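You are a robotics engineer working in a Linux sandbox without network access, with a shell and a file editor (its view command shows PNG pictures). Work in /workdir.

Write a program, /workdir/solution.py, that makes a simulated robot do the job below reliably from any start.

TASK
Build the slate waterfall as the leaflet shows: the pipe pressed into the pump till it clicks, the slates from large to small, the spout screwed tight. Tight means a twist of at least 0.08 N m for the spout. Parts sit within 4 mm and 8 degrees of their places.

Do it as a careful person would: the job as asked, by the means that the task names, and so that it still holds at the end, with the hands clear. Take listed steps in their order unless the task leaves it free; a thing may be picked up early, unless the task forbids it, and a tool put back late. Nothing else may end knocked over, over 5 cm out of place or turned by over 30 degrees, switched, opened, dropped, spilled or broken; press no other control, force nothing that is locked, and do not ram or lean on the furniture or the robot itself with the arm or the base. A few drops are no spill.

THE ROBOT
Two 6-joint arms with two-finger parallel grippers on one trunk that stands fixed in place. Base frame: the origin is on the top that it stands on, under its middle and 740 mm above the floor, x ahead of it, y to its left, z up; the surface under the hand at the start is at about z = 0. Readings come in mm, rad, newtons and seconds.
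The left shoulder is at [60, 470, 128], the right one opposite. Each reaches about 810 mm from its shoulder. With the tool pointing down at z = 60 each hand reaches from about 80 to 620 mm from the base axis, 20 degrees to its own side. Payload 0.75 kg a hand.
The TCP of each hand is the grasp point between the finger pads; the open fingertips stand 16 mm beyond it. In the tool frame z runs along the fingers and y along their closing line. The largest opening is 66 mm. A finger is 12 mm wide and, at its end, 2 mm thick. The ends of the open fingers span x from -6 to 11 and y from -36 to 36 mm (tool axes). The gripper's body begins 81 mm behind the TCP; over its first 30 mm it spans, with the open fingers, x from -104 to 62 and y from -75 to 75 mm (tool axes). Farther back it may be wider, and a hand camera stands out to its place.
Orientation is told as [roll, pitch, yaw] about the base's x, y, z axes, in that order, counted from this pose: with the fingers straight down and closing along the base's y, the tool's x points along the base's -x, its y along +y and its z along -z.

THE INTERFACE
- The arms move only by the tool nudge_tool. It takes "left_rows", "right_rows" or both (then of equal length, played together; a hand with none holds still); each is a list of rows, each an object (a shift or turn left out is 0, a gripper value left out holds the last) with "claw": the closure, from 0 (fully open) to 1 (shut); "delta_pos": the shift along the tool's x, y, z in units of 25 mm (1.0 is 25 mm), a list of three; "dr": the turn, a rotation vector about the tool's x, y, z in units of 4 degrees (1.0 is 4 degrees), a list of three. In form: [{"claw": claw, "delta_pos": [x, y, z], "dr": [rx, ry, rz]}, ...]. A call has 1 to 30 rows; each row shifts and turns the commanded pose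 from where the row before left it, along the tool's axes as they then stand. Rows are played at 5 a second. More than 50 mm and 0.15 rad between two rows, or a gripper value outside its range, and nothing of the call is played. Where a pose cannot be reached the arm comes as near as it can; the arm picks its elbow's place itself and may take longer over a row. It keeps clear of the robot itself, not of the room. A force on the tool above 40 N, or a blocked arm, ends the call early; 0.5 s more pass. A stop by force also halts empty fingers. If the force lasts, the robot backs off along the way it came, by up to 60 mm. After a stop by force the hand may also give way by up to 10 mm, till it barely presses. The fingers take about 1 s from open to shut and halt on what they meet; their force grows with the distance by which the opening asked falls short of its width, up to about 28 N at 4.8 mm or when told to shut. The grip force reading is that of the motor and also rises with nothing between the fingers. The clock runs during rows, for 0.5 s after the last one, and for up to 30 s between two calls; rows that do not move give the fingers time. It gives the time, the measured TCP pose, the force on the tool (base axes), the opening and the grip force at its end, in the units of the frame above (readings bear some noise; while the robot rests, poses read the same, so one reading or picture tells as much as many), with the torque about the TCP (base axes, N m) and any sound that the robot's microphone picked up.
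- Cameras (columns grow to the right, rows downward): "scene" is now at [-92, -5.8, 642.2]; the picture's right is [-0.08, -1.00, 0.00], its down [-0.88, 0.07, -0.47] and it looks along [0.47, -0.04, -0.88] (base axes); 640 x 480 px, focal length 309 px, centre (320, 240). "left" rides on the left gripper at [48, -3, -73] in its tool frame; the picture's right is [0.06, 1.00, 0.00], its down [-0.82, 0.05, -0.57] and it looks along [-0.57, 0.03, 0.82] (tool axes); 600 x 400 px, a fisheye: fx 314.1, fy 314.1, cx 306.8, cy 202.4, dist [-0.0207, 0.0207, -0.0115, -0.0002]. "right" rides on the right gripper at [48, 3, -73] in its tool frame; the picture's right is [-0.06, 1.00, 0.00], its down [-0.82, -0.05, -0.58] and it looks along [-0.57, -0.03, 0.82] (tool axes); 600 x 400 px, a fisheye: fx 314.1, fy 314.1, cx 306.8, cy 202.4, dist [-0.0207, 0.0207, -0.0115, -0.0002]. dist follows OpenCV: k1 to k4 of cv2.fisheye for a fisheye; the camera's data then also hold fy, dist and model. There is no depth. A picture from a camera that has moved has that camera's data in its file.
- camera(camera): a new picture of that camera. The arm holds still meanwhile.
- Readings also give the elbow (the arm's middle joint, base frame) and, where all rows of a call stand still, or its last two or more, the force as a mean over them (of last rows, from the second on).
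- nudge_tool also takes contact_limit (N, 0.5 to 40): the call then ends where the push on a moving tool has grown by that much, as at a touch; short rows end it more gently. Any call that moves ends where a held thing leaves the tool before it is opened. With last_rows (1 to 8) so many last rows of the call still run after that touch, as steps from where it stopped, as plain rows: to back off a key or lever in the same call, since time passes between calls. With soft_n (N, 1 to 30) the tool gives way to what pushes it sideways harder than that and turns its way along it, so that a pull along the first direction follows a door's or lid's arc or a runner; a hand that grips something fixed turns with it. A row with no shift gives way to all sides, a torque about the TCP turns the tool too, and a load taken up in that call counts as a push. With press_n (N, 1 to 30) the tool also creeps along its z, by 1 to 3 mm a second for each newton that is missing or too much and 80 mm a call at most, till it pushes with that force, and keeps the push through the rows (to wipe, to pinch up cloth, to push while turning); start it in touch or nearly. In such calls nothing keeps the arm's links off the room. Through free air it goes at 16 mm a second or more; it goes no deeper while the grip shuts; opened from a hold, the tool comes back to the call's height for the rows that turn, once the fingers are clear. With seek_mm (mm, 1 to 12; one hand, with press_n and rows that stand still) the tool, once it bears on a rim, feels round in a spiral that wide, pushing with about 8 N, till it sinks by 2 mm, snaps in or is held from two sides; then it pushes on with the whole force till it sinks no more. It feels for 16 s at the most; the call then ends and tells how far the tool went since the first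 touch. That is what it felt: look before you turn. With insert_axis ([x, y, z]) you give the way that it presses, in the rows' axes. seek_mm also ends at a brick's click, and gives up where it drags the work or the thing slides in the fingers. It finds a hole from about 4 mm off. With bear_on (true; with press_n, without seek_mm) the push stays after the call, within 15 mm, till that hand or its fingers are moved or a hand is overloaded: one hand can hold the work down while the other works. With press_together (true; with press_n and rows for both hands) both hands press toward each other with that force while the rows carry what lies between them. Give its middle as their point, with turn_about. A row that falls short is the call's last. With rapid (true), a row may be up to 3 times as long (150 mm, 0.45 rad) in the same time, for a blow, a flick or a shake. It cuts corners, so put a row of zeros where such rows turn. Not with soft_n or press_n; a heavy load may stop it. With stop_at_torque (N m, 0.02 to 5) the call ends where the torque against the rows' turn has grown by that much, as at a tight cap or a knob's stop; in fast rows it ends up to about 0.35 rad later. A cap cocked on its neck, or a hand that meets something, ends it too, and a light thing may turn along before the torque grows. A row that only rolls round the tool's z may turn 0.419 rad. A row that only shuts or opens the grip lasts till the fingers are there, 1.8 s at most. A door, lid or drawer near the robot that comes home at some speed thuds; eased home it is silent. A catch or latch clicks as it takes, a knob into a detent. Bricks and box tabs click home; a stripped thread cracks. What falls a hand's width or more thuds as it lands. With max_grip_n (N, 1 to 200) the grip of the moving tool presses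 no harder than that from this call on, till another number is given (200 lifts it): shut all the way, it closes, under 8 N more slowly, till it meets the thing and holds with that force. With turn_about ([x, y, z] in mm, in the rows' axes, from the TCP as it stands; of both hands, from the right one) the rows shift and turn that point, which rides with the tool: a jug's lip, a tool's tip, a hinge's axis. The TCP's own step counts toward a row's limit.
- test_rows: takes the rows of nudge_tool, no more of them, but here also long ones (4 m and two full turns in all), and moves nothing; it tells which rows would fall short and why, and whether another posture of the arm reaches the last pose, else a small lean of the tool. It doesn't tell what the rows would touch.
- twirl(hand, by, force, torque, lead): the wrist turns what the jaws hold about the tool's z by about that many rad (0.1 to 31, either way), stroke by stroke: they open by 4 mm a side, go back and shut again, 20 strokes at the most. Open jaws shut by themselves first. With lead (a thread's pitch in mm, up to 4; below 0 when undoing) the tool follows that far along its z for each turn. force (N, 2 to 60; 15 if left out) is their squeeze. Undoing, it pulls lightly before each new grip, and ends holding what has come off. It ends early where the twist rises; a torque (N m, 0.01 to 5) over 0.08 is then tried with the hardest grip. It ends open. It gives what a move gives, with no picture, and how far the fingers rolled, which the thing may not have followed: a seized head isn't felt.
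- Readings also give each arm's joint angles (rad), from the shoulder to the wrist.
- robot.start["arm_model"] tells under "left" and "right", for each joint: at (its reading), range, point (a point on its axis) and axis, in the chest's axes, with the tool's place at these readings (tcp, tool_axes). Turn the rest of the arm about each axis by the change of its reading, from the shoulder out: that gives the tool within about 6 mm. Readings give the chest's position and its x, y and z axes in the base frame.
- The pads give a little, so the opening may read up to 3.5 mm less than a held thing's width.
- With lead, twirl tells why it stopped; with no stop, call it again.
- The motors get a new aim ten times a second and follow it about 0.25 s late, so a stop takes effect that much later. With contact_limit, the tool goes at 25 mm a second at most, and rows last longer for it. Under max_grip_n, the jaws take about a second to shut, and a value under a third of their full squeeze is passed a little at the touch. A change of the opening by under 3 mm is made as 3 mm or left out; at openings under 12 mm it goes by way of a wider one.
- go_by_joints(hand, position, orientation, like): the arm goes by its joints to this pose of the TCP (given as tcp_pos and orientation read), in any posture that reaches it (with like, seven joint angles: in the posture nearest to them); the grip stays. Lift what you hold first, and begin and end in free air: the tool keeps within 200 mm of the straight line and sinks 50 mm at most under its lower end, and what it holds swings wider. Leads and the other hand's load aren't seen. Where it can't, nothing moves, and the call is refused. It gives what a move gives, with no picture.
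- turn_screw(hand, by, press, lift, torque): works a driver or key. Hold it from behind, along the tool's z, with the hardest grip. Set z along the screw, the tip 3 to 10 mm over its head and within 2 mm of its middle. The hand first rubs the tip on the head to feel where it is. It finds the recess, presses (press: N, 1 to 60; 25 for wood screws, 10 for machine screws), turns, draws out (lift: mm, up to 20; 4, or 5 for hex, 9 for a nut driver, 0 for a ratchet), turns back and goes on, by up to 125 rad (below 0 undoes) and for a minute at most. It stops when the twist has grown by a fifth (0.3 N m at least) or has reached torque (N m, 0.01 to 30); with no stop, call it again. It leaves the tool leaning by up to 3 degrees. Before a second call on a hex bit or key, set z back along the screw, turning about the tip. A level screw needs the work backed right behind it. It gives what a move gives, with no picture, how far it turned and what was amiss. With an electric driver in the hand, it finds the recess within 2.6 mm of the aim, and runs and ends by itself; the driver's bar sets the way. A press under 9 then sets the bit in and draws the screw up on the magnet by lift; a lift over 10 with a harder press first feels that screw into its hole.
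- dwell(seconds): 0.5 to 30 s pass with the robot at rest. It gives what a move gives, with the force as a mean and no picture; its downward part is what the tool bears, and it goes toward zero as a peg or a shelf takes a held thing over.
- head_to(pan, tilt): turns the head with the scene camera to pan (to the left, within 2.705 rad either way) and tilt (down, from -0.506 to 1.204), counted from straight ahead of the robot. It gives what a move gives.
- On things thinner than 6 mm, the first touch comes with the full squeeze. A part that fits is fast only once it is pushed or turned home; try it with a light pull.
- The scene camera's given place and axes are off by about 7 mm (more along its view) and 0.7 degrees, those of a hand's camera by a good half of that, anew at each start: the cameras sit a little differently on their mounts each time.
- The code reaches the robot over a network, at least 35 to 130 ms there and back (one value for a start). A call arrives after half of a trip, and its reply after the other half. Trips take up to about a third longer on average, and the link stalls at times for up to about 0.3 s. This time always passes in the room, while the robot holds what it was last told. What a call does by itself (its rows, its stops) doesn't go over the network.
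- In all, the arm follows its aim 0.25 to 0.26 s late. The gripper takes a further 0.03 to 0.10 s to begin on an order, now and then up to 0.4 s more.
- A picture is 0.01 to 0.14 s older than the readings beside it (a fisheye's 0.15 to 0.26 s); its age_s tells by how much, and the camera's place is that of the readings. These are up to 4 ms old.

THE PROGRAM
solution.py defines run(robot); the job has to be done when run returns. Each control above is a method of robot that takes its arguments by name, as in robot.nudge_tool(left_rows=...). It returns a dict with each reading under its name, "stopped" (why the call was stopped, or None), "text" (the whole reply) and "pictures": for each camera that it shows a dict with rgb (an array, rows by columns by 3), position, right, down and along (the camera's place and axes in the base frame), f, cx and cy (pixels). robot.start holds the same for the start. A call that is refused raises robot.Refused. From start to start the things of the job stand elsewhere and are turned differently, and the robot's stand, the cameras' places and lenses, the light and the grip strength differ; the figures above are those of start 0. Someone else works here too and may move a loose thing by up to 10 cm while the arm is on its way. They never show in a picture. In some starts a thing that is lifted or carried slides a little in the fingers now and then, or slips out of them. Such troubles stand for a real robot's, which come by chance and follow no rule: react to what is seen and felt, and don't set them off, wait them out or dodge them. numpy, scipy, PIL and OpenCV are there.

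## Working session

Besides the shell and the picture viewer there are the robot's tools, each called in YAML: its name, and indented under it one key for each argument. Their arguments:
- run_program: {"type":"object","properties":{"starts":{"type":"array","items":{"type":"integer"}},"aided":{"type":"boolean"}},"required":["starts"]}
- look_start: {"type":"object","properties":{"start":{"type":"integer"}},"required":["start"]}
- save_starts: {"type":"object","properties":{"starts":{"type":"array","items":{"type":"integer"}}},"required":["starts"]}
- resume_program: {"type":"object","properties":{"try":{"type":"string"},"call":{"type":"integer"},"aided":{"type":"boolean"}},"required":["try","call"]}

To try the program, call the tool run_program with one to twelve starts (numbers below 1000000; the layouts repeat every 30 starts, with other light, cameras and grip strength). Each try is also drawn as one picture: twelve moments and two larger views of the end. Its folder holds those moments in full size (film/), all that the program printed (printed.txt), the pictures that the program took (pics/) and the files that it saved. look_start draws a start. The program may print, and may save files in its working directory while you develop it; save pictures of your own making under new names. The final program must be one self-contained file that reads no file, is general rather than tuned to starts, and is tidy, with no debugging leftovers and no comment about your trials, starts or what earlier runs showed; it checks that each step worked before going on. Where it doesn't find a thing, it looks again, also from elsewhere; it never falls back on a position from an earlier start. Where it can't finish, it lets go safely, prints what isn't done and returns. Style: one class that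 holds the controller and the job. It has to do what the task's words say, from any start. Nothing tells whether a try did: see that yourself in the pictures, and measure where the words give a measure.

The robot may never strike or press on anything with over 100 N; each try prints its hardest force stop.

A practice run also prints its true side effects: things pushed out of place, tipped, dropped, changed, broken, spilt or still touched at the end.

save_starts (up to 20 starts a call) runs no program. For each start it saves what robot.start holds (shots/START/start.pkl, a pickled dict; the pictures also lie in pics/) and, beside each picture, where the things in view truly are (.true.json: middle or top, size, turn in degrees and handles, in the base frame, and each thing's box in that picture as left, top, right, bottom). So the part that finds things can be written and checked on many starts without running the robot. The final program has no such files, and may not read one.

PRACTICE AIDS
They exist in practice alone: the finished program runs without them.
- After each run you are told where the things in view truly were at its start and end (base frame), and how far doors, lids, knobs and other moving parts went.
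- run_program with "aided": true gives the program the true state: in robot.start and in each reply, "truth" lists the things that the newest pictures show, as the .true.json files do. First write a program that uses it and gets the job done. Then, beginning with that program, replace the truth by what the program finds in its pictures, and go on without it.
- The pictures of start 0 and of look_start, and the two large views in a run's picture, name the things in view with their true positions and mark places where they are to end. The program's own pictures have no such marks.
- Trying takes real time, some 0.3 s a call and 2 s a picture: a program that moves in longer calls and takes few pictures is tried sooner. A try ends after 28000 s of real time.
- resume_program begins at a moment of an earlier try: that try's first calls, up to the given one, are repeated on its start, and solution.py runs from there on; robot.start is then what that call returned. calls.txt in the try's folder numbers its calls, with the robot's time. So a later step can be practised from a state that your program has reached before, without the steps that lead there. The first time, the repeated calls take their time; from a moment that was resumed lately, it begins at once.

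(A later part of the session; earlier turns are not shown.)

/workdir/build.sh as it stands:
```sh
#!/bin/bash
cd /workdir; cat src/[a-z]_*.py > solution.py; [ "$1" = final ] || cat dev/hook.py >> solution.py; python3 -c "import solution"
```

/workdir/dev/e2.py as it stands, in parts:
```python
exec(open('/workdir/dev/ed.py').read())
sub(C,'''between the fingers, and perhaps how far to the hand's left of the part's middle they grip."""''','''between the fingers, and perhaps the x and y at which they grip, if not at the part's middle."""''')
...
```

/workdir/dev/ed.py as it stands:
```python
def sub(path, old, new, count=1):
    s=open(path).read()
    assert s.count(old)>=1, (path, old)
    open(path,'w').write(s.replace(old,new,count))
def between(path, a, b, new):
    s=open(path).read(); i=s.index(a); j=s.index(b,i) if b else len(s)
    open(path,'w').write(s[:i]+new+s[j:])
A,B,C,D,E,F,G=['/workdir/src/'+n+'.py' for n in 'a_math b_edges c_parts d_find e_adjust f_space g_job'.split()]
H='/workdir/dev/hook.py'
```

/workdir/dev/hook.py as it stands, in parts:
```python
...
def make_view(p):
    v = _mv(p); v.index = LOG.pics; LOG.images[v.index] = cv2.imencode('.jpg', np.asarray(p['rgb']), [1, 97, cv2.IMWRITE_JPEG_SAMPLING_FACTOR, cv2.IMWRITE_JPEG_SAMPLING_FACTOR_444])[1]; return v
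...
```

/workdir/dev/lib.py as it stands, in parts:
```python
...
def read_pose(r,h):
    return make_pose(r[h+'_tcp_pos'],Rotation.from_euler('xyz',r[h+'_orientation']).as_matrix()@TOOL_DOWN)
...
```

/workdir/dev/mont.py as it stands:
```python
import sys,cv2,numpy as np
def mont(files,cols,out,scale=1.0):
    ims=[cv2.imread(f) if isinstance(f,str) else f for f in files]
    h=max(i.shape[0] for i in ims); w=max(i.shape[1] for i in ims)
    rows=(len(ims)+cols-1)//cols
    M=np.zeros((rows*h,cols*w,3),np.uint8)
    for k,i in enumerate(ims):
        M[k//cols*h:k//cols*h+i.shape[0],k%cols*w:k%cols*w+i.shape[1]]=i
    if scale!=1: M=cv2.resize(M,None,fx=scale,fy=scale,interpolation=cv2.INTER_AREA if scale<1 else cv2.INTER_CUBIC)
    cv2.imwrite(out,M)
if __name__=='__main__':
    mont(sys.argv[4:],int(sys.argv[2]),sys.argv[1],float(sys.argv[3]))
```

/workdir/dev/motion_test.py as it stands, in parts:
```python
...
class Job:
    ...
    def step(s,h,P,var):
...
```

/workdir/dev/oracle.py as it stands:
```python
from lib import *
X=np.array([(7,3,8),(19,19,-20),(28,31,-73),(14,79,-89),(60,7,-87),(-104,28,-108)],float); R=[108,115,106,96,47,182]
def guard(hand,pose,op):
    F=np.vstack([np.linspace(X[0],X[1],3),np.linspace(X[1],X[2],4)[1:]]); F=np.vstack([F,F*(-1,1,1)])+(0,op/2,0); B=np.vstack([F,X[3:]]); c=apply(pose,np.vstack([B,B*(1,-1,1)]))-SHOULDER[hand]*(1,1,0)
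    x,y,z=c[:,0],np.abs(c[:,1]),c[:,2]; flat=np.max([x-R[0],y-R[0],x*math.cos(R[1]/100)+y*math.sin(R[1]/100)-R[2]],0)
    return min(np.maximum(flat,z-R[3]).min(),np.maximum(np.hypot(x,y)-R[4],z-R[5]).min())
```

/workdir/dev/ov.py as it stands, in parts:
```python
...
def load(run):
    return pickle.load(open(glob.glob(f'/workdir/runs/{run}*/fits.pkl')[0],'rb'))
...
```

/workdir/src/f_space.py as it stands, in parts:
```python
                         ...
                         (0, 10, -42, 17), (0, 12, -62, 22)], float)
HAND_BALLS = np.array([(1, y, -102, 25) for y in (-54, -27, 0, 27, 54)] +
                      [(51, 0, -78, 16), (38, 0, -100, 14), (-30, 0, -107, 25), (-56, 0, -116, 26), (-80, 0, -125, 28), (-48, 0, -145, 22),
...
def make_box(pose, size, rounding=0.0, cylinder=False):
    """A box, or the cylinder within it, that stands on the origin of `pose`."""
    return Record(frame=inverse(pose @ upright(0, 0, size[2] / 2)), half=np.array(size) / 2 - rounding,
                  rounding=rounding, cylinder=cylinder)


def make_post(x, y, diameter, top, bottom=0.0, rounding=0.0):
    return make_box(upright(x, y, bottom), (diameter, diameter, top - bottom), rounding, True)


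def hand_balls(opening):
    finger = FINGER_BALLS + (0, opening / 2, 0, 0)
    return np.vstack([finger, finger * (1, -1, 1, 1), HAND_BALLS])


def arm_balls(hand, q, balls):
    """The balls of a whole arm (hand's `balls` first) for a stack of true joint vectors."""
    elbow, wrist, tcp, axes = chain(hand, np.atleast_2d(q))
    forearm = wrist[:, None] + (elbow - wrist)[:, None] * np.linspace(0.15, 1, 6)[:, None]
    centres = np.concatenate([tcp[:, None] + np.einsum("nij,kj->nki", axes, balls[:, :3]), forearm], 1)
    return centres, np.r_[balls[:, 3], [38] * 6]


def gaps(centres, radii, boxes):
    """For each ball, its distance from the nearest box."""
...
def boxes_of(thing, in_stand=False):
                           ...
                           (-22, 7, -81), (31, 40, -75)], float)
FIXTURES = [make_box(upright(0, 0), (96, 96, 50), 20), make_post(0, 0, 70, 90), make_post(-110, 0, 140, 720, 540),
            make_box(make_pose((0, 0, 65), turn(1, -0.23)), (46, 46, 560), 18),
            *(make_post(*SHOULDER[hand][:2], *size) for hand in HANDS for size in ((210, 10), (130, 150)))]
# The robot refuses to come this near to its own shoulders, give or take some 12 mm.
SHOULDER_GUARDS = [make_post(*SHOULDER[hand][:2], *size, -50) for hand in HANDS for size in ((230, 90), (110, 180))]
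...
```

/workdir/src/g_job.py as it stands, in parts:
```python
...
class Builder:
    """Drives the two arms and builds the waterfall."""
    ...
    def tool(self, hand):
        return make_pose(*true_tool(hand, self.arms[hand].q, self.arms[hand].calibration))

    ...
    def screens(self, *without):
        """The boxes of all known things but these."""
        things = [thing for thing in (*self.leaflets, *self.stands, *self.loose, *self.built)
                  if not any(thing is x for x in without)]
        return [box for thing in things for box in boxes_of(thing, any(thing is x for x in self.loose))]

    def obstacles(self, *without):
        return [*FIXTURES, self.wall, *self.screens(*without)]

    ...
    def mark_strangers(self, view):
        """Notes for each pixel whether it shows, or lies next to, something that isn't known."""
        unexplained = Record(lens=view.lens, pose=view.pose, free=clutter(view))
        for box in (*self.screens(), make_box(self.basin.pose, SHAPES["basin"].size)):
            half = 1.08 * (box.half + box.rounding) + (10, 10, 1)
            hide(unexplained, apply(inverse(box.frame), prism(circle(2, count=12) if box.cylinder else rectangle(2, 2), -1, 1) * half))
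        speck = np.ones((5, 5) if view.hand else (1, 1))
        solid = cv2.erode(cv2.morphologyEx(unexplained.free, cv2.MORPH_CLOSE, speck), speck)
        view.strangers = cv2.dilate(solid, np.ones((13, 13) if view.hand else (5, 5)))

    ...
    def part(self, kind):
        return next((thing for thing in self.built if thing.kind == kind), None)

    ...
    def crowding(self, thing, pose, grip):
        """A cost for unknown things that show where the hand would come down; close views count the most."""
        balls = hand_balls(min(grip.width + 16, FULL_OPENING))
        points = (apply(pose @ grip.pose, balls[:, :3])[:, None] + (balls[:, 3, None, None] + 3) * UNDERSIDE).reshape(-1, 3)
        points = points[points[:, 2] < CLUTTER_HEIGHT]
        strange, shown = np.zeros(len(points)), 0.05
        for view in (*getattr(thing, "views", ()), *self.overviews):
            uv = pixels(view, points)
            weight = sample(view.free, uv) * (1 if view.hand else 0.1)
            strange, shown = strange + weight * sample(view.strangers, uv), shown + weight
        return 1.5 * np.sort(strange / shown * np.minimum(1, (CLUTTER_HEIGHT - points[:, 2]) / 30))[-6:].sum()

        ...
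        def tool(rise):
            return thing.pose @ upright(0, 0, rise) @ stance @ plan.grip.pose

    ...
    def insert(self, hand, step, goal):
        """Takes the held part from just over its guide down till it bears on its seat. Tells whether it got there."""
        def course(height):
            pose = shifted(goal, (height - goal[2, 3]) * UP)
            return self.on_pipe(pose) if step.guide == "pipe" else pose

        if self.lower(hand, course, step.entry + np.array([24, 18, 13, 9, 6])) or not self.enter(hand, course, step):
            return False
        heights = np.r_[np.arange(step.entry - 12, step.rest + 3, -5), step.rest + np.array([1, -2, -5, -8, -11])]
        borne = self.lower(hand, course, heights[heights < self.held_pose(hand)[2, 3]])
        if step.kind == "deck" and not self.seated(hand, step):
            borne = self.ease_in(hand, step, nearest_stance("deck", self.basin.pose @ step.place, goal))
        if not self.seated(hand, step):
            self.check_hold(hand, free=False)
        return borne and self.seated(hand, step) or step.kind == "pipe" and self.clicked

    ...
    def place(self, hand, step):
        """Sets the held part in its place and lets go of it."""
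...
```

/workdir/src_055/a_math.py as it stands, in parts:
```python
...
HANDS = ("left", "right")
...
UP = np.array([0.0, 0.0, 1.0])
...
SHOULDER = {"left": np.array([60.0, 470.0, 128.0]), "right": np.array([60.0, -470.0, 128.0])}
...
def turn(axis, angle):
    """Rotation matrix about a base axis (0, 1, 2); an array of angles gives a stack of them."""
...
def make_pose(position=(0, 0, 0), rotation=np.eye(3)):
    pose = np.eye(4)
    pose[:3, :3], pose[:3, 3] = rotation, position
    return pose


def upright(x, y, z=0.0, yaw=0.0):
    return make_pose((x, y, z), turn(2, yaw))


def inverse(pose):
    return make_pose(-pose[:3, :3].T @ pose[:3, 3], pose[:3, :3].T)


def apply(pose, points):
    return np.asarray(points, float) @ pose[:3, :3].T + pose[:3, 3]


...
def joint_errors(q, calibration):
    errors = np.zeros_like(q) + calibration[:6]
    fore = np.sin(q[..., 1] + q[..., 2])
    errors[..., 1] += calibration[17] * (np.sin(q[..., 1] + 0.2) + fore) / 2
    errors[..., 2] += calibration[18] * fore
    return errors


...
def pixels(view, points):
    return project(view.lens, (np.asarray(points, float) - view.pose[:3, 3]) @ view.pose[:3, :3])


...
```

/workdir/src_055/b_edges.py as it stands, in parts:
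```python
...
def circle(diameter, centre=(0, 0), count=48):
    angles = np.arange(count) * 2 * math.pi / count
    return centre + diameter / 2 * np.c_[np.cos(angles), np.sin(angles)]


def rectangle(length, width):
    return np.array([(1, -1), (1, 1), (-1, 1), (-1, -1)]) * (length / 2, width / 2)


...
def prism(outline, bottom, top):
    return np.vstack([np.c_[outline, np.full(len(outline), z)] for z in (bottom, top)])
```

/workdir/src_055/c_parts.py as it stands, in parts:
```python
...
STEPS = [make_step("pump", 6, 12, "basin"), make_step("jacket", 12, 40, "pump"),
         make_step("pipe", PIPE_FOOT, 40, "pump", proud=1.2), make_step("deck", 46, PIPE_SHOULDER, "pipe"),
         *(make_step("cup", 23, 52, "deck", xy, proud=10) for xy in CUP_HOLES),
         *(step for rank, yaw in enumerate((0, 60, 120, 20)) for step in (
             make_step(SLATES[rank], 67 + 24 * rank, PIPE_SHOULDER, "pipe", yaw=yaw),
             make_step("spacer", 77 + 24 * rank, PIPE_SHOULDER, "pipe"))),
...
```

View /workdir/view/a.png

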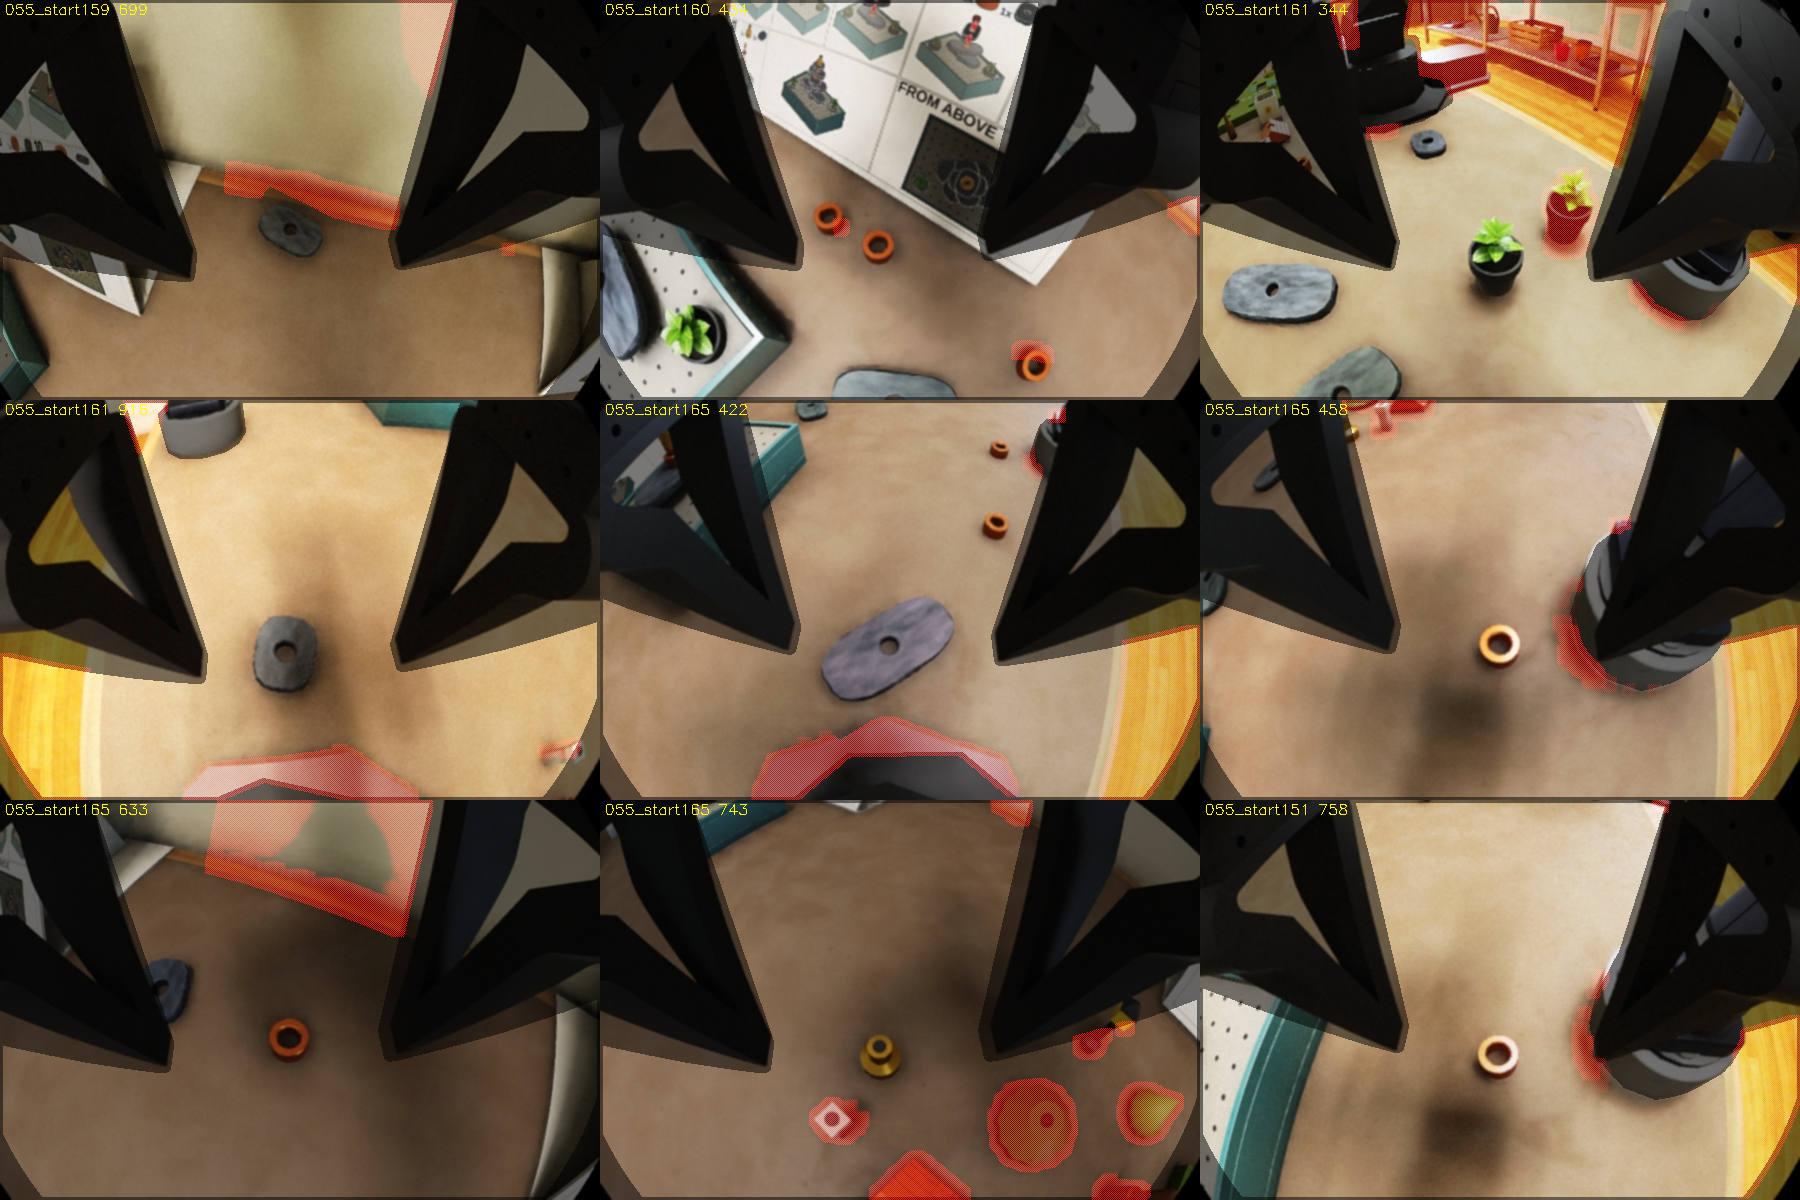

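```bash
cd /workdir; cat > /tmp/e.py <<'E'
exec(open('/workdir/dev/ed.py').read())
between(F,'FIXTURES = [','# The robot refuses','''FEET = [make_box(upright(0, 0), (96, 96, 50), 20), *(make_post(*SHOULDER[hand][:2], 210, 10) for hand in HANDS)]
FIXTURES = [*FEET, make_post(0, 0, 70, 90), make_box(make_pose((0, 0, 65), turn(1, -0.23)), (46, 46, 560), 18),
            make_post(-110, 0, 140, 720, 540), *(make_post(*SHOULDER[hand][:2], 130, 150) for hand in HANDS)]
''')
sub(G,'for box in (*self.screens(), make_box(self.basin','for box in (*FEET, *self.screens(), make_box(self.basin')
E
python3 /tmp/e.py; awk '$1>=518 && $1<=1135' runs/055_start161/log.txt | grep -v "measure -> \(pipe\|deck\)" | cut -c1-250
```

```text
 518 confirm -> True right cup (447.4 -328.4 0.0 y0.0 t0.0) 1.98 #270 true plant cup [448.0, -330.0, 33.0] y75
 529 inspect -> right basin (311.4 114.4 0.1 y93.0 t0.0) true waterfall basin [310.0, 112.0, 28.0] y-87
 529 pick cup right lean 46 w 38 cost 4.2 from (447.4 -328.4 0.0 y75.0 t0.0) to (261.9 189.1 33.0 y63.6 t0.0)
 538 closely cup joint #297 0.95 alone #299 0.89  moved [ 0.   0.4 -0.9] [0. 0. 0.]
 545 steps 69:-0.5,-1.7,-1.4|2 59:0.4,-1.4,-0.1|2 51:-0.6,-0.9,-1.1|3 44:-0.1,-0.8,-1.1|1 38:-0.9,0.0,0.6|3 33:1.3,0.4,0.1|2 29:-0.7,0.1,-0.5|2
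 552 check_hold -> #300 sup 0.80 moved [ 0.2 -0.6 -0.8] [0.1 0.  0. ] at (446.1 -327.0 98.3 y75.2 t0.5) w36.8
 552 pick -> width 36.8
 552 place right
 563 check_hold -> #301 sup 0.70 moved [-0. -0. -0.] [-0. -0. -0.] at (262.9 190.0 118.6 y63.1 t0.0) w36.8
 566 check_hold -> #302 sup 0.73 moved [-0.  0. -0.] [ 0. -0. -0.] at (262.0 188.4 80.4 y63.3 t0.5) w36.8
 566 fit#303 check_guide basin sup 0.89 seen 0.26 n64 moved [ 0.7 -0.2  0.4] [ 0.   0.  -0.1]
 566 fit#304 check_guide deck sup 0.92 seen 0.30 n154 moved [0.1 0.1 0.5] [0.  0.  0.3]
 567 lower -> CONTACT 76:0.4,-0.8,0.7|2 70:0.9,1.8,7.0|6
 567 insert -> False rel (2.0 -0.1 54.0 y0.4 t1.0)
 572 check_hold -> #305 sup 0.71 moved [-0.  0. -0.] [ 0. -0.  0.] at (261.3 187.7 80.9 y63.2 t0.5) w36.8
 572 fit#306 check_guide basin sup 0.91 seen 0.26 n63 moved [-0.3 -0.7  0.1] [0. 0. 0.]
 572 fit#307 check_guide deck sup 0.94 seen 0.29 n150 moved [-1.2 -0.1 -0.1] [-0.  0.  0.]
 574 lower -> CONTACT 76:-1.9,-1.4,-0.4|-0 70:0.1,-0.0,5.6|6
 574 insert -> False rel (-0.0 -0.1 52.6 y0.4 t0.7)
 579 check_hold -> #308 sup 0.75 moved [-0.  0. -0.] [ 0. -0.  0.] at (261.6 187.6 82.6 y63.1 t0.4) w36.8
 579 fit#309 check_guide basin sup 0.89 seen 0.25 n62 moved [ 0.5 -0.4  0.4] [ 0.   0.  -0.1]
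 579 fit#310 check_guide deck sup 0.92 seen 0.29 n150 moved [0.8 0.1 0.2] [-0.  0. -0.]
 581 lower -> CONTACT 76:-0.2,-1.1,0.5|4 70:0.5,1.5,6.7|7
 581 insert -> False rel (1.5 0.2 53.7 y0.2 t0.7)
 583 TROUBLE in place the cup doesn't go into its place
 583 recover 
 586 put_down (125.0 -100.0 0.0 y-135.0 t0.0)
 598 check_hold -> #311 sup 0.81 moved [-0. -0. -0.] [ 0. -0. -0.] at (123.7 -99.8 99.7 y-134.9 t0.3) w36.8
 605 lower -> CONTACT 20:0.6,1.0,0.2|1 12:1.0,0.9,1.4|2 6:0.3,-0.1,-0.5|2 2:-0.3,0.3,-0.3|2 -1:-0.6,-0.0,1.9|6 -4:-0.6,-0.0,4.8|11
 610 install ======== cup
 621 confirm -> True right cup (128.1 -96.7 0.0 y-134.8 t0.0) 1.89 #315 true plant cup [127.0, -101.0, 33.0] y-138
 642 inspect -> left basin (311.8 115.1 -0.0 y93.6 t0.0) true waterfall basin [310.0, 112.0, 28.0] y-87
 647 confirm -> True left cup (130.1 -101.4 0.0 y-134.8 t0.0) 1.98 #344 true plant cup [127.0, -101.0, 33.0] y-138
 647 pick cup left lean 24 w 38 cost 2.3 from (130.1 -101.4 0.0 y-119.8 t0.0) to (262.0 188.2 33.0 y-41.7 t0.0)
 653 closely cup joint #345 0.86 alone #347 0.85  moved [-0.8 -0.1  0.8] [0. 0. 0.]
 660 steps 70:0.3,0.8,-0.3|2 60:0.1,0.4,-1.8|2 52:1.3,0.5,-0.4|1 45:0.5,0.3,-0.2|2 39:0.5,0.6,0.0|2 34:0.1,1.4,-2.3|0 30:-0.6,-0.9,-0.4|2
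 667 check_hold -> #349 sup 0.89 moved [1.3 0.1 0.8] [ 0.8 -1.3  0. ] at (132.6 -101.8 100.4 y-119.6 t1.0) w36.5
 667 pick -> width 36.5
 667 place left
 674 check_hold -> #350 sup 0.82 moved [-0.  0.  0.] [-0.  0. -0.] at (262.0 190.6 118.7 y-41.1 t0.5) w36.5
 677 check_hold -> #351 sup 0.83 moved [-0.  0.  0.] [ 0.  0. -0.] at (261.5 190.3 81.7 y-41.1 t0.6) w36.5
 677 fit#352 check_guide basin sup 0.55 seen 0.30 n77 moved [-0.3 -0.6  0. ] [ 0.   0.  -0.1]
 677 fit#353 check_guide deck sup 0.88 seen 0.16 n84 moved [-0.3  0.7 -0.1] [ 0. -0.  0.]
 681 lower -> 76:-0.5,0.0,-0.5|2 70:-1.7,0.7,-0.1|2 65:-0.5,1.5,0.3|2 61:-0.3,0.5,-0.7|2 58:0.0,0.6,-0.7|2
 684 enter -> True after 4 steps: 57:0.4,0.6,-0.2|1 54:-0.5,-1.1,-0.9|2 50:-0.9,-0.2,-0.6|3 47:-0.7,-0.6,0.3|2
 687 lower -> CONTACT 40:0.7,0.9,0.5|2 34:0.1,0.8,0.2|3 31:0.5,-0.4,3.4|10
 687 insert -> True rel (0.6 0.1 11.4 y-0.0 t0.4)
 701 measure -> cup seen True #379 sup 0.67 rel (76.5 46.2 19.3 y-135.1 t0.2)
 701 inspect -> left basin (311.4 115.2 -0.0 y93.7 t0.0) true waterfall basin [310.0, 112.0, 28.0] y-87
 701 review -> None
 701 install ======== cup
 718 survey -> leaflets [array([528.9,  99.9]), array([ 538.6, -786.2]), array([ 460.8, 1127.4])] largest(296,-195)1.97 smallest(75,-303)1.91 spacer(451,181)1.87 spacer(509,-317)1.85 spout(464,-251)1.85 middle(271,-82)1.77 spacer(492,-169)1.76 small(
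 850 confirm -> True right cup (45.5 -97.0 0.0 y0.0 t0.0) 1.87 #381 true plant cup [48.0, -102.0, 33.0] y123
 860 measure -> cup seen True #407 sup 0.53 rel (74.9 45.2 18.0 y-134.9 t0.5)
 860 inspect -> right basin (310.8 114.4 0.2 y93.0 t0.0) true waterfall basin [310.0, 112.0, 28.0] y-87
 860 pick cup right lean 24 w 38 cost 3.1 from (45.5 -97.0 0.0 y135.0 t0.0) to (363.3 39.6 33.0 y48.6 t0.0)
 870 closely cup joint #408 0.71 alone #411 0.76  moved [ 0.9 -0.6  0.7] [0. 0. 0.]
 877 steps 69:0.1,-1.9,-1.7|1 59:0.2,-0.5,-0.8|3 51:-0.1,-1.2,-1.7|2 44:0.2,0.2,-0.3|2 38:-0.6,0.7,-0.0|2 33:0.2,-0.7,-0.9|2 29:0.6,-0.9,0.5|2
 884 check_hold -> #412 sup 0.85 moved [-0.1 -0.5 -0.3] [ 0.  -0.6 -0. ] at (46.8 -97.6 99.2 y135.1 t0.4) w36.5
 884 pick -> width 36.5
 884 place right
 891 check_hold -> #417 sup 0.85 moved [-0.  -0.2 -3.6] [-0.  -0.6  0. ] at (361.8 38.3 115.8 y48.2 t0.2) w36.5
 894 check_hold -> #418 sup 0.81 moved [-0.  0. -0.] [-0.  0.  0.] at (361.2 39.1 80.2 y48.4 t0.3) w36.5
 894 fit#419 check_guide basin sup 0.84 seen 0.17 n42 moved [-0.6 -0.   0.1] [0.  0.  0.2]
 894 fit#420 check_guide deck sup 0.90 seen 0.36 n184 moved [-0.5 -0.3 -0.7] [0. 0. 0.]
 898 lower -> 76:0.1,-0.3,0.7|1 70:1.1,-0.2,-0.7|2 65:0.4,0.0,-1.4|1 61:0.3,-0.3,-0.7|-1 58:-1.0,-1.6,-2.9|-0
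 901 enter -> True after 3 steps: 57:-0.1,-0.3,-1.7|-1 54:0.5,0.4,1.7|-1 50:-1.2,-2.2,-1.6|1
 906 lower -> 40:-1.5,-1.7,-0.4|2 34:0.3,0.6,-1.2|0 31:-0.4,0.2,-0.5|-1 28:-0.5,-1.4,-0.9|2 25:-0.5,-1.3,0.1|0 22:-0.1,0.9,2.0|8
 906 insert -> False rel (0.6 0.7 1.0 y0.1 t0.3)
 911 check_hold -> #421 sup 0.77 moved [-0.  0. -0.] [0. 0. 0.] at (361.9 37.4 79.4 y48.2 t0.4) w36.5
 911 fit#422 check_guide basin sup 0.81 seen 0.14 n35 moved [-0.7  0.1  0.2] [0.  0.  0.2]
 911 fit#423 check_guide deck sup 0.89 seen 0.35 n182 moved [ 0.2  0.4 -0. ] [-0.   0.  -0.1]
 915 lower -> 76:1.1,-0.2,2.3|2 70:0.4,-1.2,-4.1|2 65:0.2,-1.2,0.5|0 61:-0.5,-0.3,-1.1|1 58:0.3,-0.6,-0.2|1
 918 enter -> True after 3 steps: 57:-0.7,0.3,-0.5|-0 54:0.6,1.1,0.8|0 50:-2.1,-0.7,-2.2|0
 923 lower -> 40:-0.8,0.5,1.0|2 34:-0.8,0.1,0.5|2 31:0.1,-0.7,-0.4|0 28:0.4,-0.0,0.5|2 25:0.0,-0.4,-0.1|2 22:0.5,0.5,2.1|4
 923 insert -> False rel (0.8 -0.0 1.1 y-0.2 t0.1)
 928 check_hold -> #424 sup 0.74 moved [-0.  0. -0.] [-0.  0.  0.] at (361.4 37.5 79.1 y48.0 t0.3) w36.5
 928 fit#425 check_guide basin sup 0.81 seen 0.14 n35 moved [-0.6  0.   0.1] [0.  0.  0.1]
 928 fit#426 check_guide deck sup 0.90 seen 0.35 n179 moved [ 0.1 -0.  -0.2] [-0. -0. -0.]
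 932 lower -> 76:0.3,-1.6,-1.1|1 70:-0.8,-1.9,-0.4|1 65:-0.1,-0.6,-0.7|1 61:-0.7,0.8,0.2|-0 58:0.0,-0.3,0.2|2
 935 enter -> True after 3 steps: 57:0.2,0.2,-2.5|2 54:0.3,-0.1,-0.3|0 50:-0.2,-0.7,-2.8|-0
 940 lower -> 40:-0.2,0.5,-0.1|2 34:-0.6,0.4,0.1|2 31:-0.3,1.3,1.5|0 28:-0.7,0.9,-0.3|2 25:-0.8,-0.6,-0.8|0 22:0.5,1.3,1.9|5
 940 insert -> False rel (1.3 0.5 0.9 y0.0 t0.5)
 942 TROUBLE in place the cup doesn't go into its place
 942 recover 
 943 put_down (75.0 150.0 0.0 y90.0 t0.0)
 951 check_hold -> #427 sup 0.87 moved [ 0. -0.  0.] [-0.  0. -0.] at (73.1 150.2 98.1 y90.1 t0.2) w36.5
 958 lower -> CONTACT 20:-1.2,-2.0,-1.9|1 12:-0.7,-0.9,-1.8|-0 6:-0.1,-1.4,-1.3|1 2:0.0,-1.9,-1.0|2 -1:-0.2,0.4,2.0|4 -4:-0.4,2.3,4.6|6
 962 install ======== cup
 983 confirm -> True left cup (74.4 147.4 0.0 y89.9 t0.0) 2.03 #428 true plant cup [75.0, 148.0, 33.0] y79
 997 measure -> cup seen True #454 sup 0.81 rel (77.1 45.9 20.1 y-135.2 t0.2)
 997 inspect -> left basin (311.7 115.0 0.0 y93.7 t0.0) true waterfall basin [310.0, 112.0, 28.0] y-87
 997 pick cup left lean 10 w 38 cost 3.5 from (74.4 147.4 0.0 y-120.1 t0.0) to (361.6 38.0 33.0 y-117.1 t0.0)
1006 closely cup joint #455 0.73 alone #458 0.70  moved [ 0.6 -0.8  1.1] [0. 0. 0.]
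1014 steps 69:0.9,1.1,-0.9|2 59:0.6,0.5,-0.2|2 51:-0.3,0.4,-1.2|1 44:0.9,1.1,-0.4|2 38:-0.5,0.1,0.4|2 33:-0.3,-0.7,0.0|2 29:0.2,0.5,0.3|3
1021 check_hold -> #459 sup 0.75 moved [-0.  -0.2  1. ] [ 0.2 -0.9  0. ] at (75.8 148.6 100.6 y-119.5 t0.7) w36.5
1021 pick -> width 36.5
1021 place left
1027 check_hold -> #460 sup 0.70 moved [0. 0. 0.] [ 0. -0.  0.] at (365.1 40.9 120.2 y-116.6 t0.3) w36.5
1030 check_hold -> #461 sup 0.70 moved [0. 0. 0.] [ 0. -0.  0.] at (364.1 41.2 80.2 y-116.6 t0.2) w36.5
1030 fit#462 check_guide basin sup 0.93 seen 0.15 n28 moved [ 0.1 -0.  -0.4] [ 0.   0.  -0.1]
1030 fit#463 check_guide deck sup 0.84 seen 0.26 n137 moved [ 0.1  0.2 -0.5] [ 0.  -0.   0.1]
1034 lower -> 76:-1.4,0.5,-0.7|1 70:0.5,0.7,-1.0|1 65:1.0,0.3,-1.1|1 61:-0.8,-0.5,-0.6|1 58:-1.5,0.6,-1.8|0
1040 enter -> True after 7 steps: 57:0.4,1.9,-2.1|-2 54:0.8,0.7,1.3|0 50:1.4,-1.1,2.5|1 58:1.4,-1.3,1.9|-2 55:1.3,-1.6,2.2|-2 51:0.8,-0.2,0.3|-0 48:0.2,-0.2,0.1|2
1043 lower -> CONTACT 40:0.1,-0.4,0.1|3 34:0.2,-0.6,-1.4|1 31:0.7,-0.9,1.4|-1 28:0.6,-1.3,4.1|7
1043 insert -> True rel (0.9 1.1 9.1 y-0.0 t0.6)
1060 measure -> cup seen True #489 sup 0.69 rel (-78.4 -46.2 22.5 y149.6 t0.2)
1060 inspect -> left basin (311.6 115.3 0.1 y93.7 t0.0) true waterfall basin [310.0, 112.0, 28.0] y-87
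1060 review -> None
1060 install ======== largest slate
1077 confirm -> True right largest slate (291.2 -194.3 0.0 y147.9 t0.0) 1.88 #494 true largest slate [291.0, -196.0, 5.0] y148
1087 measure -> cup seen True #520 sup 0.58 rel (-78.2 -44.4 20.6 y149.8 t0.3)
1087 inspect -> right basin (311.5 114.0 0.1 y93.0 t0.0) true waterfall basin [310.0, 112.0, 28.0] y-87
1087 pick largest slate right lean 46 w 56 cost 3.0 from (291.2 -194.3 0.0 y147.9 t0.0) to (312.2 115.0 67.0 y93.7 t0.0)
1097 closely largest slate joint #521 0.95 alone #524 0.95  moved [0.8 0.3 1.1] [0.  0.  0.1]
1104 steps 50:-0.1,-1.7,-0.8|2 40:0.3,-0.8,-0.5|2 32:0.4,-0.5,0.0|2 25:0.5,-0.0,0.0|2 19:0.6,0.1,-0.1|2 14:-0.2,0.0,-0.5|1 10:0.4,-0.3,-0.0|1
1107 TROUBLE in pick the fingers didn't get the largest slate
1107 recover 
1114 install ======== largest slate
1123 confirm -> False right largest slate (290.4 -194.1 1.1 y148.0 t0.0) 1.88 #525
1127 confirm -> True right largest slate (262.8 -276.3 0.0 y148.6 t0.0) 1.91 #530 true largest slate [262.0, -278.0, 5.0] y149
1127 pick largest slate right lean 38 w 56 cost 3.3 from (262.8 -276.3 0.0 y-31.4 t0.0) to (312.3 113.4 67.0 y93.0 t0.0)
```

```bash
cd /workdir/dev; cat > t43.py <<'E'
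from lib import *
ims=[]
for n in (0,3,7,12,16,22):
    S=pickle.load(open('/workdir/shots/%d/start.pkl'%n,'rb')); v=make_view(S['pictures']['scene'])
    for h in HANDS[:1] if n%2 else HANDS[1:]:
        P=read_pose(S,h); sc=5
        im=cv2.resize(np.uint8(255*(np.asarray(S['pictures']['scene']['rgb'])[:,:,::-1]/255.)**.55),None,fx=sc,fy=sc,interpolation=cv2.INTER_CUBIC)
        B=prism(rectangle(50,150)+(1,0),-81,-122); uv=(pixels(v,apply(P,B))+.5)*sc
        for i,j in [(0,1),(1,2),(2,3),(3,0),(4,5),(5,6),(6,7),(7,4),(0,4),(1,5),(2,6),(3,7)]: cv2.line(im,tuple(np.int32(uv[i])),tuple(np.int32(uv[j])),(0,255,0),1)
        for y in (-33,33): cv2.circle(im,tuple(np.int32((pixels(v,apply(P,(2,y,16)))+.5)*sc)),3,(0,0,255),-1)
        c=uv.mean(0); ims.append(cv2.getRectSubPix(im,(600,600),(float(c[0]),float(c[1]))))
mont(ims,3,'/workdir/view/a.png')
E
python3 t43.py
```

```text
(no output)
```

View /workdir/view/a.png

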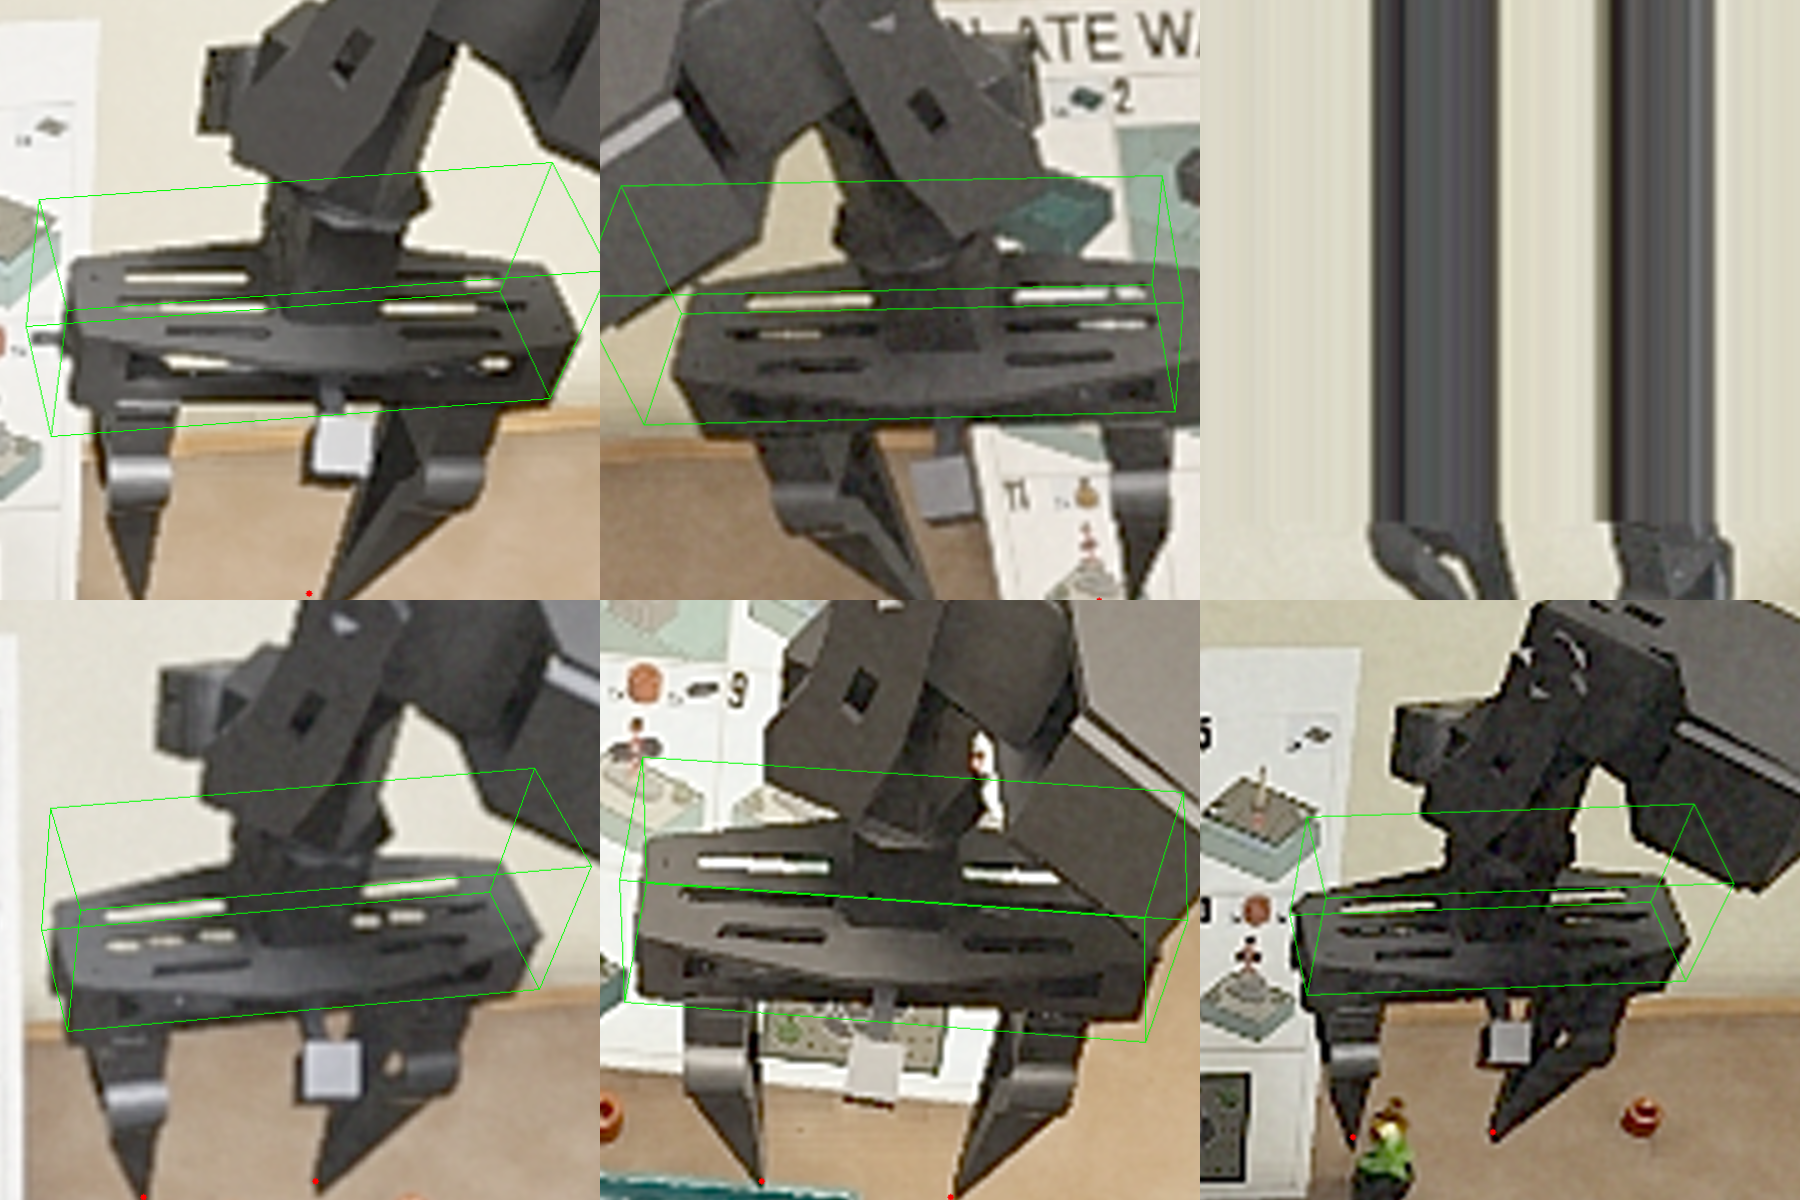

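```bash
cd /workdir/dev; cat > t44.py <<'E'
from ov import *
import lib
sys.modules['solution']=lib
def rest(path):
    class U(pickle.Unpickler):
        def persistent_load(_, p): return None if p == "view" else STEPS[int(p[4:])]
    s=Builder.__new__(Builder); s.__dict__.update(U(open(path,'rb')).load()); s.overviews=[]; return s
s=rest(glob.glob('/workdir/runs/055_start161/ck_05_*')[0])
S=pickle.load(open('/workdir/runs/055_start161/steps.pkl','rb'))
pipe=s.part('pipe').pose; print(pipe[:3,3], apply(pipe,158*UP))
for r in S:
    if 566<r['t']<582:
        s.arms['right'].q=r['q']; T=s.tool('right')
        c,rad=arm_balls('right',r['q']+joint_errors(r['q'],s.arms['right'].calibration),hand_balls(36.8))
        g=gaps(c,rad,boxes_of(s.part('pipe')))[0]; g2=gaps(c,rad,s.obstacles(s.part('pipe'),*[t for t in s.loose if t.kind=='cup']))[0]
        print('%.0f'%r['t'],r['miss'],r['force'],'pipe top in tool',apply(inverse(T),apply(pipe,158*UP)),'gap',g.min(),g.argmin(),g2.min(),g2.argmin())
E
python3 t44.py
```

```text
[312.09 114.94  25.89] [312.37 114.75 183.89]
566 [0.94 1.76 6.98] [ 0.1 -0.2  6.1] pipe top in tool [-21.46 -78.76 -78.73] gap 11.900065229702555 14 16.052828825544648 1
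572 [-1.88 -1.45 -0.37] [ 1.5 10.1 -0.1] pipe top in tool [-24.16 -78.81 -77.06] gap 14.455611634651142 14 14.51744885242675 8
573 [ 0.06 -0.03  5.55] [-2.2 -6.3  5.9] pipe top in tool [-23.5  -78.29 -77.85] gap 13.303710177362724 14 14.3089807336023 1
579 [-0.21 -1.11  0.52] [-0.9 -1.4  3.6] pipe top in tool [-23.22 -78.11 -77.11] gap 13.484426384328671 14 15.358631860069611 1
580 [0.48 1.47 6.72] [-0.9  1.3  7.1] pipe top in tool [-21.95 -78.64 -78.55] gap 12.205412809948086 14 15.84653382934303 1
```

```bash
cd /workdir; cat > /tmp/e.py <<'E'
exec(open('/workdir/dev/ed.py').read())
between(F,'HAND_BALLS = ','UNDERSIDE','''HAND_BALLS = np.array([*((x, y, -95, 17) for x in (-10, 12) for y in np.linspace(-60, 60, 6)),
                       *((x, y, -87, 9) for x in (-17, 19) for y in (-69, 69)),
                       (51, 0, -78, 16), (38, 0, -100, 14), (0, 0, -108, 28), (-30, 0, -107, 25), (-56, 0, -116, 26),
                       (-80, 0, -125, 28), (-48, 0, -145, 22), (0, 0, -145, 34), (0, 0, -195, 38)], float)
''')
sub(G,"step.rest + np.array([1, -2, -5, -8, -11])]","np.arange(step.rest + 1, step.place[2, 3] - 12, -3)]")
E
python3 /tmp/e.py; cd dev; sed -i 's/    s.overview=Record.*/    s.overviews=[]/' plan.py; python3 t44.py | cut -c1-150; (time python3 plan.py $(seq 0 14)) > p1.txt 2>&1 & (python3 plan.py $(seq 15 29)) > p2.txt 2>&1; wait; cat p1.txt p2.txt | cut -c1-260
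```

```text
[312.09 114.94  25.89] [312.37 114.75 183.89]
566 [0.94 1.76 6.98] [ 0.1 -0.2  6.1] pipe top in tool [-21.46 -78.76 -78.73] gap 0.5948988354181353 26 16.052828825544648 1
572 [-1.88 -1.45 -0.37] [ 1.5 10.1 -0.1] pipe top in tool [-24.16 -78.81 -77.06] gap 2.8624656699442177 26 14.51744885242675 8
573 [ 0.06 -0.03  5.55] [-2.2 -6.3  5.9] pipe top in tool [-23.5  -78.29 -77.85] gap 1.7216376094491537 26 14.3089807336023 1
579 [-0.21 -1.11  0.52] [-0.9 -1.4  3.6] pipe top in tool [-23.22 -78.11 -77.11] gap 2.013567724418248 26 15.358631860069611 1
580 [0.48 1.47 6.72] [-0.9  1.3  7.1] pipe top in tool [-21.95 -78.64 -78.55] gap 0.8111227432423611 26 15.84653382934303 1
Traceback (most recent call last):
  File "/workdir/dev/plan.py", line 44, in <module>
    for n in map(int,sys.argv[1:]): check(job(layout(n),n),n)
                                          ~~~^^^^^^^^^^^^^
  File "/workdir/dev/plan.py", line 22, in job
    s.leaflets=[Record(kind='leaflet',pose=upright(*xy)) for xy in LEAF[n_]]; s.wall=wall_behind(s.leaflets[0].pose)
                                                                   ~~~~^^^^
KeyError: 0

real	0m0.452s
user	0m0.410s
sys	0m0.034s
15 basin [385. 252.] -89 tests 28 ?spou
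16 basin [323.  87.] -88 tests 127 ?spou
17 basin [320. 157.] -91 tests 64 largest slate*(183,101) w60 l24 c8.6 g188/45; ?spou
18 basin [307.  45.] -87 tests 117 ?spou
19 basin [374.  29.] -180 tests 128 ?spou
20 basin [270.  -2.] -88 tests 220 ?spou
21 basin [272.  67.] -92 tests 137 ?spou
22 basin [306.  61.] 10 tests 33 ?spou
23 basin [305.  90.] -90 tests 25 ?spou
24 basin [299.  84.] -76 tests 18 ?spou
25 basin [345.  80.] -96 tests 83 ?spou
26 basin [305. -10.] -90 tests 63 ?spou
27 basin [247. -31.] -3 tests 137 ?spou
28 basin [256. 133.] -174 tests 44 jacket(149,318) w50 l30 c3.0 g9/189; ?spou
29 basin [204.  35.] 172 tests 48 NONE largest slate(35,-315); ?spou
```

```bash
cd /workdir/dev; python3 -c "
import pickle; print(sorted(pickle.load(open('leaf.pkl','rb'))))"; (time python3 plan.py $(seq 2 8)) > p1.txt 2>&1 & (python3 plan.py $(seq 9 14)) > p2.txt 2>&1; wait; cat p1.txt p2.txt | cut -c1-260; cd ..; ./build.sh
```

```text
[2, 3, 4, 5, 6, 7, 8, 9, 10, 11, 12, 13, 14, 15, 16, 17, 18, 19, 20, 21, 22, 23, 24, 25, 26, 27, 28, 29]
2 basin [286.  12.] -85 tests 237 ?spou
3 basin [328.  -9.] -89 tests 26 ?spou
4 basin [327. -47.] -180 tests 229 ?spou
5 basin [316. 134.] -85 tests 115 ?spou
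6 basin [335. 201.] -73 tests 166 ?spou
7 basin [217. 177.] 157 tests 297 ?spou
8 basin [324. -34.] -87 tests 11 ?spou

real	0m49.146s
user	0m48.576s
sys	0m0.056s
9 basin [299.  54.] -26 tests 233 ?spou
10 basin [300.   7.] -95 tests 45 small slate(260,-360) w44 l24 c1.6 g10/338; smallest slate(216,-453) w40 l46 c3.0 g10/326; ?spou
11 basin [310. 112.] -87 tests 133 ?spou
12 basin [305. -10.] -90 tests 132 ?spou
13 basin [206.  77.] 19 tests 141 spacer(184,-406) w24 l24 c3.0 g5/362; ?spou
14 basin [320.   2.] -88 tests 207 ?spou
```

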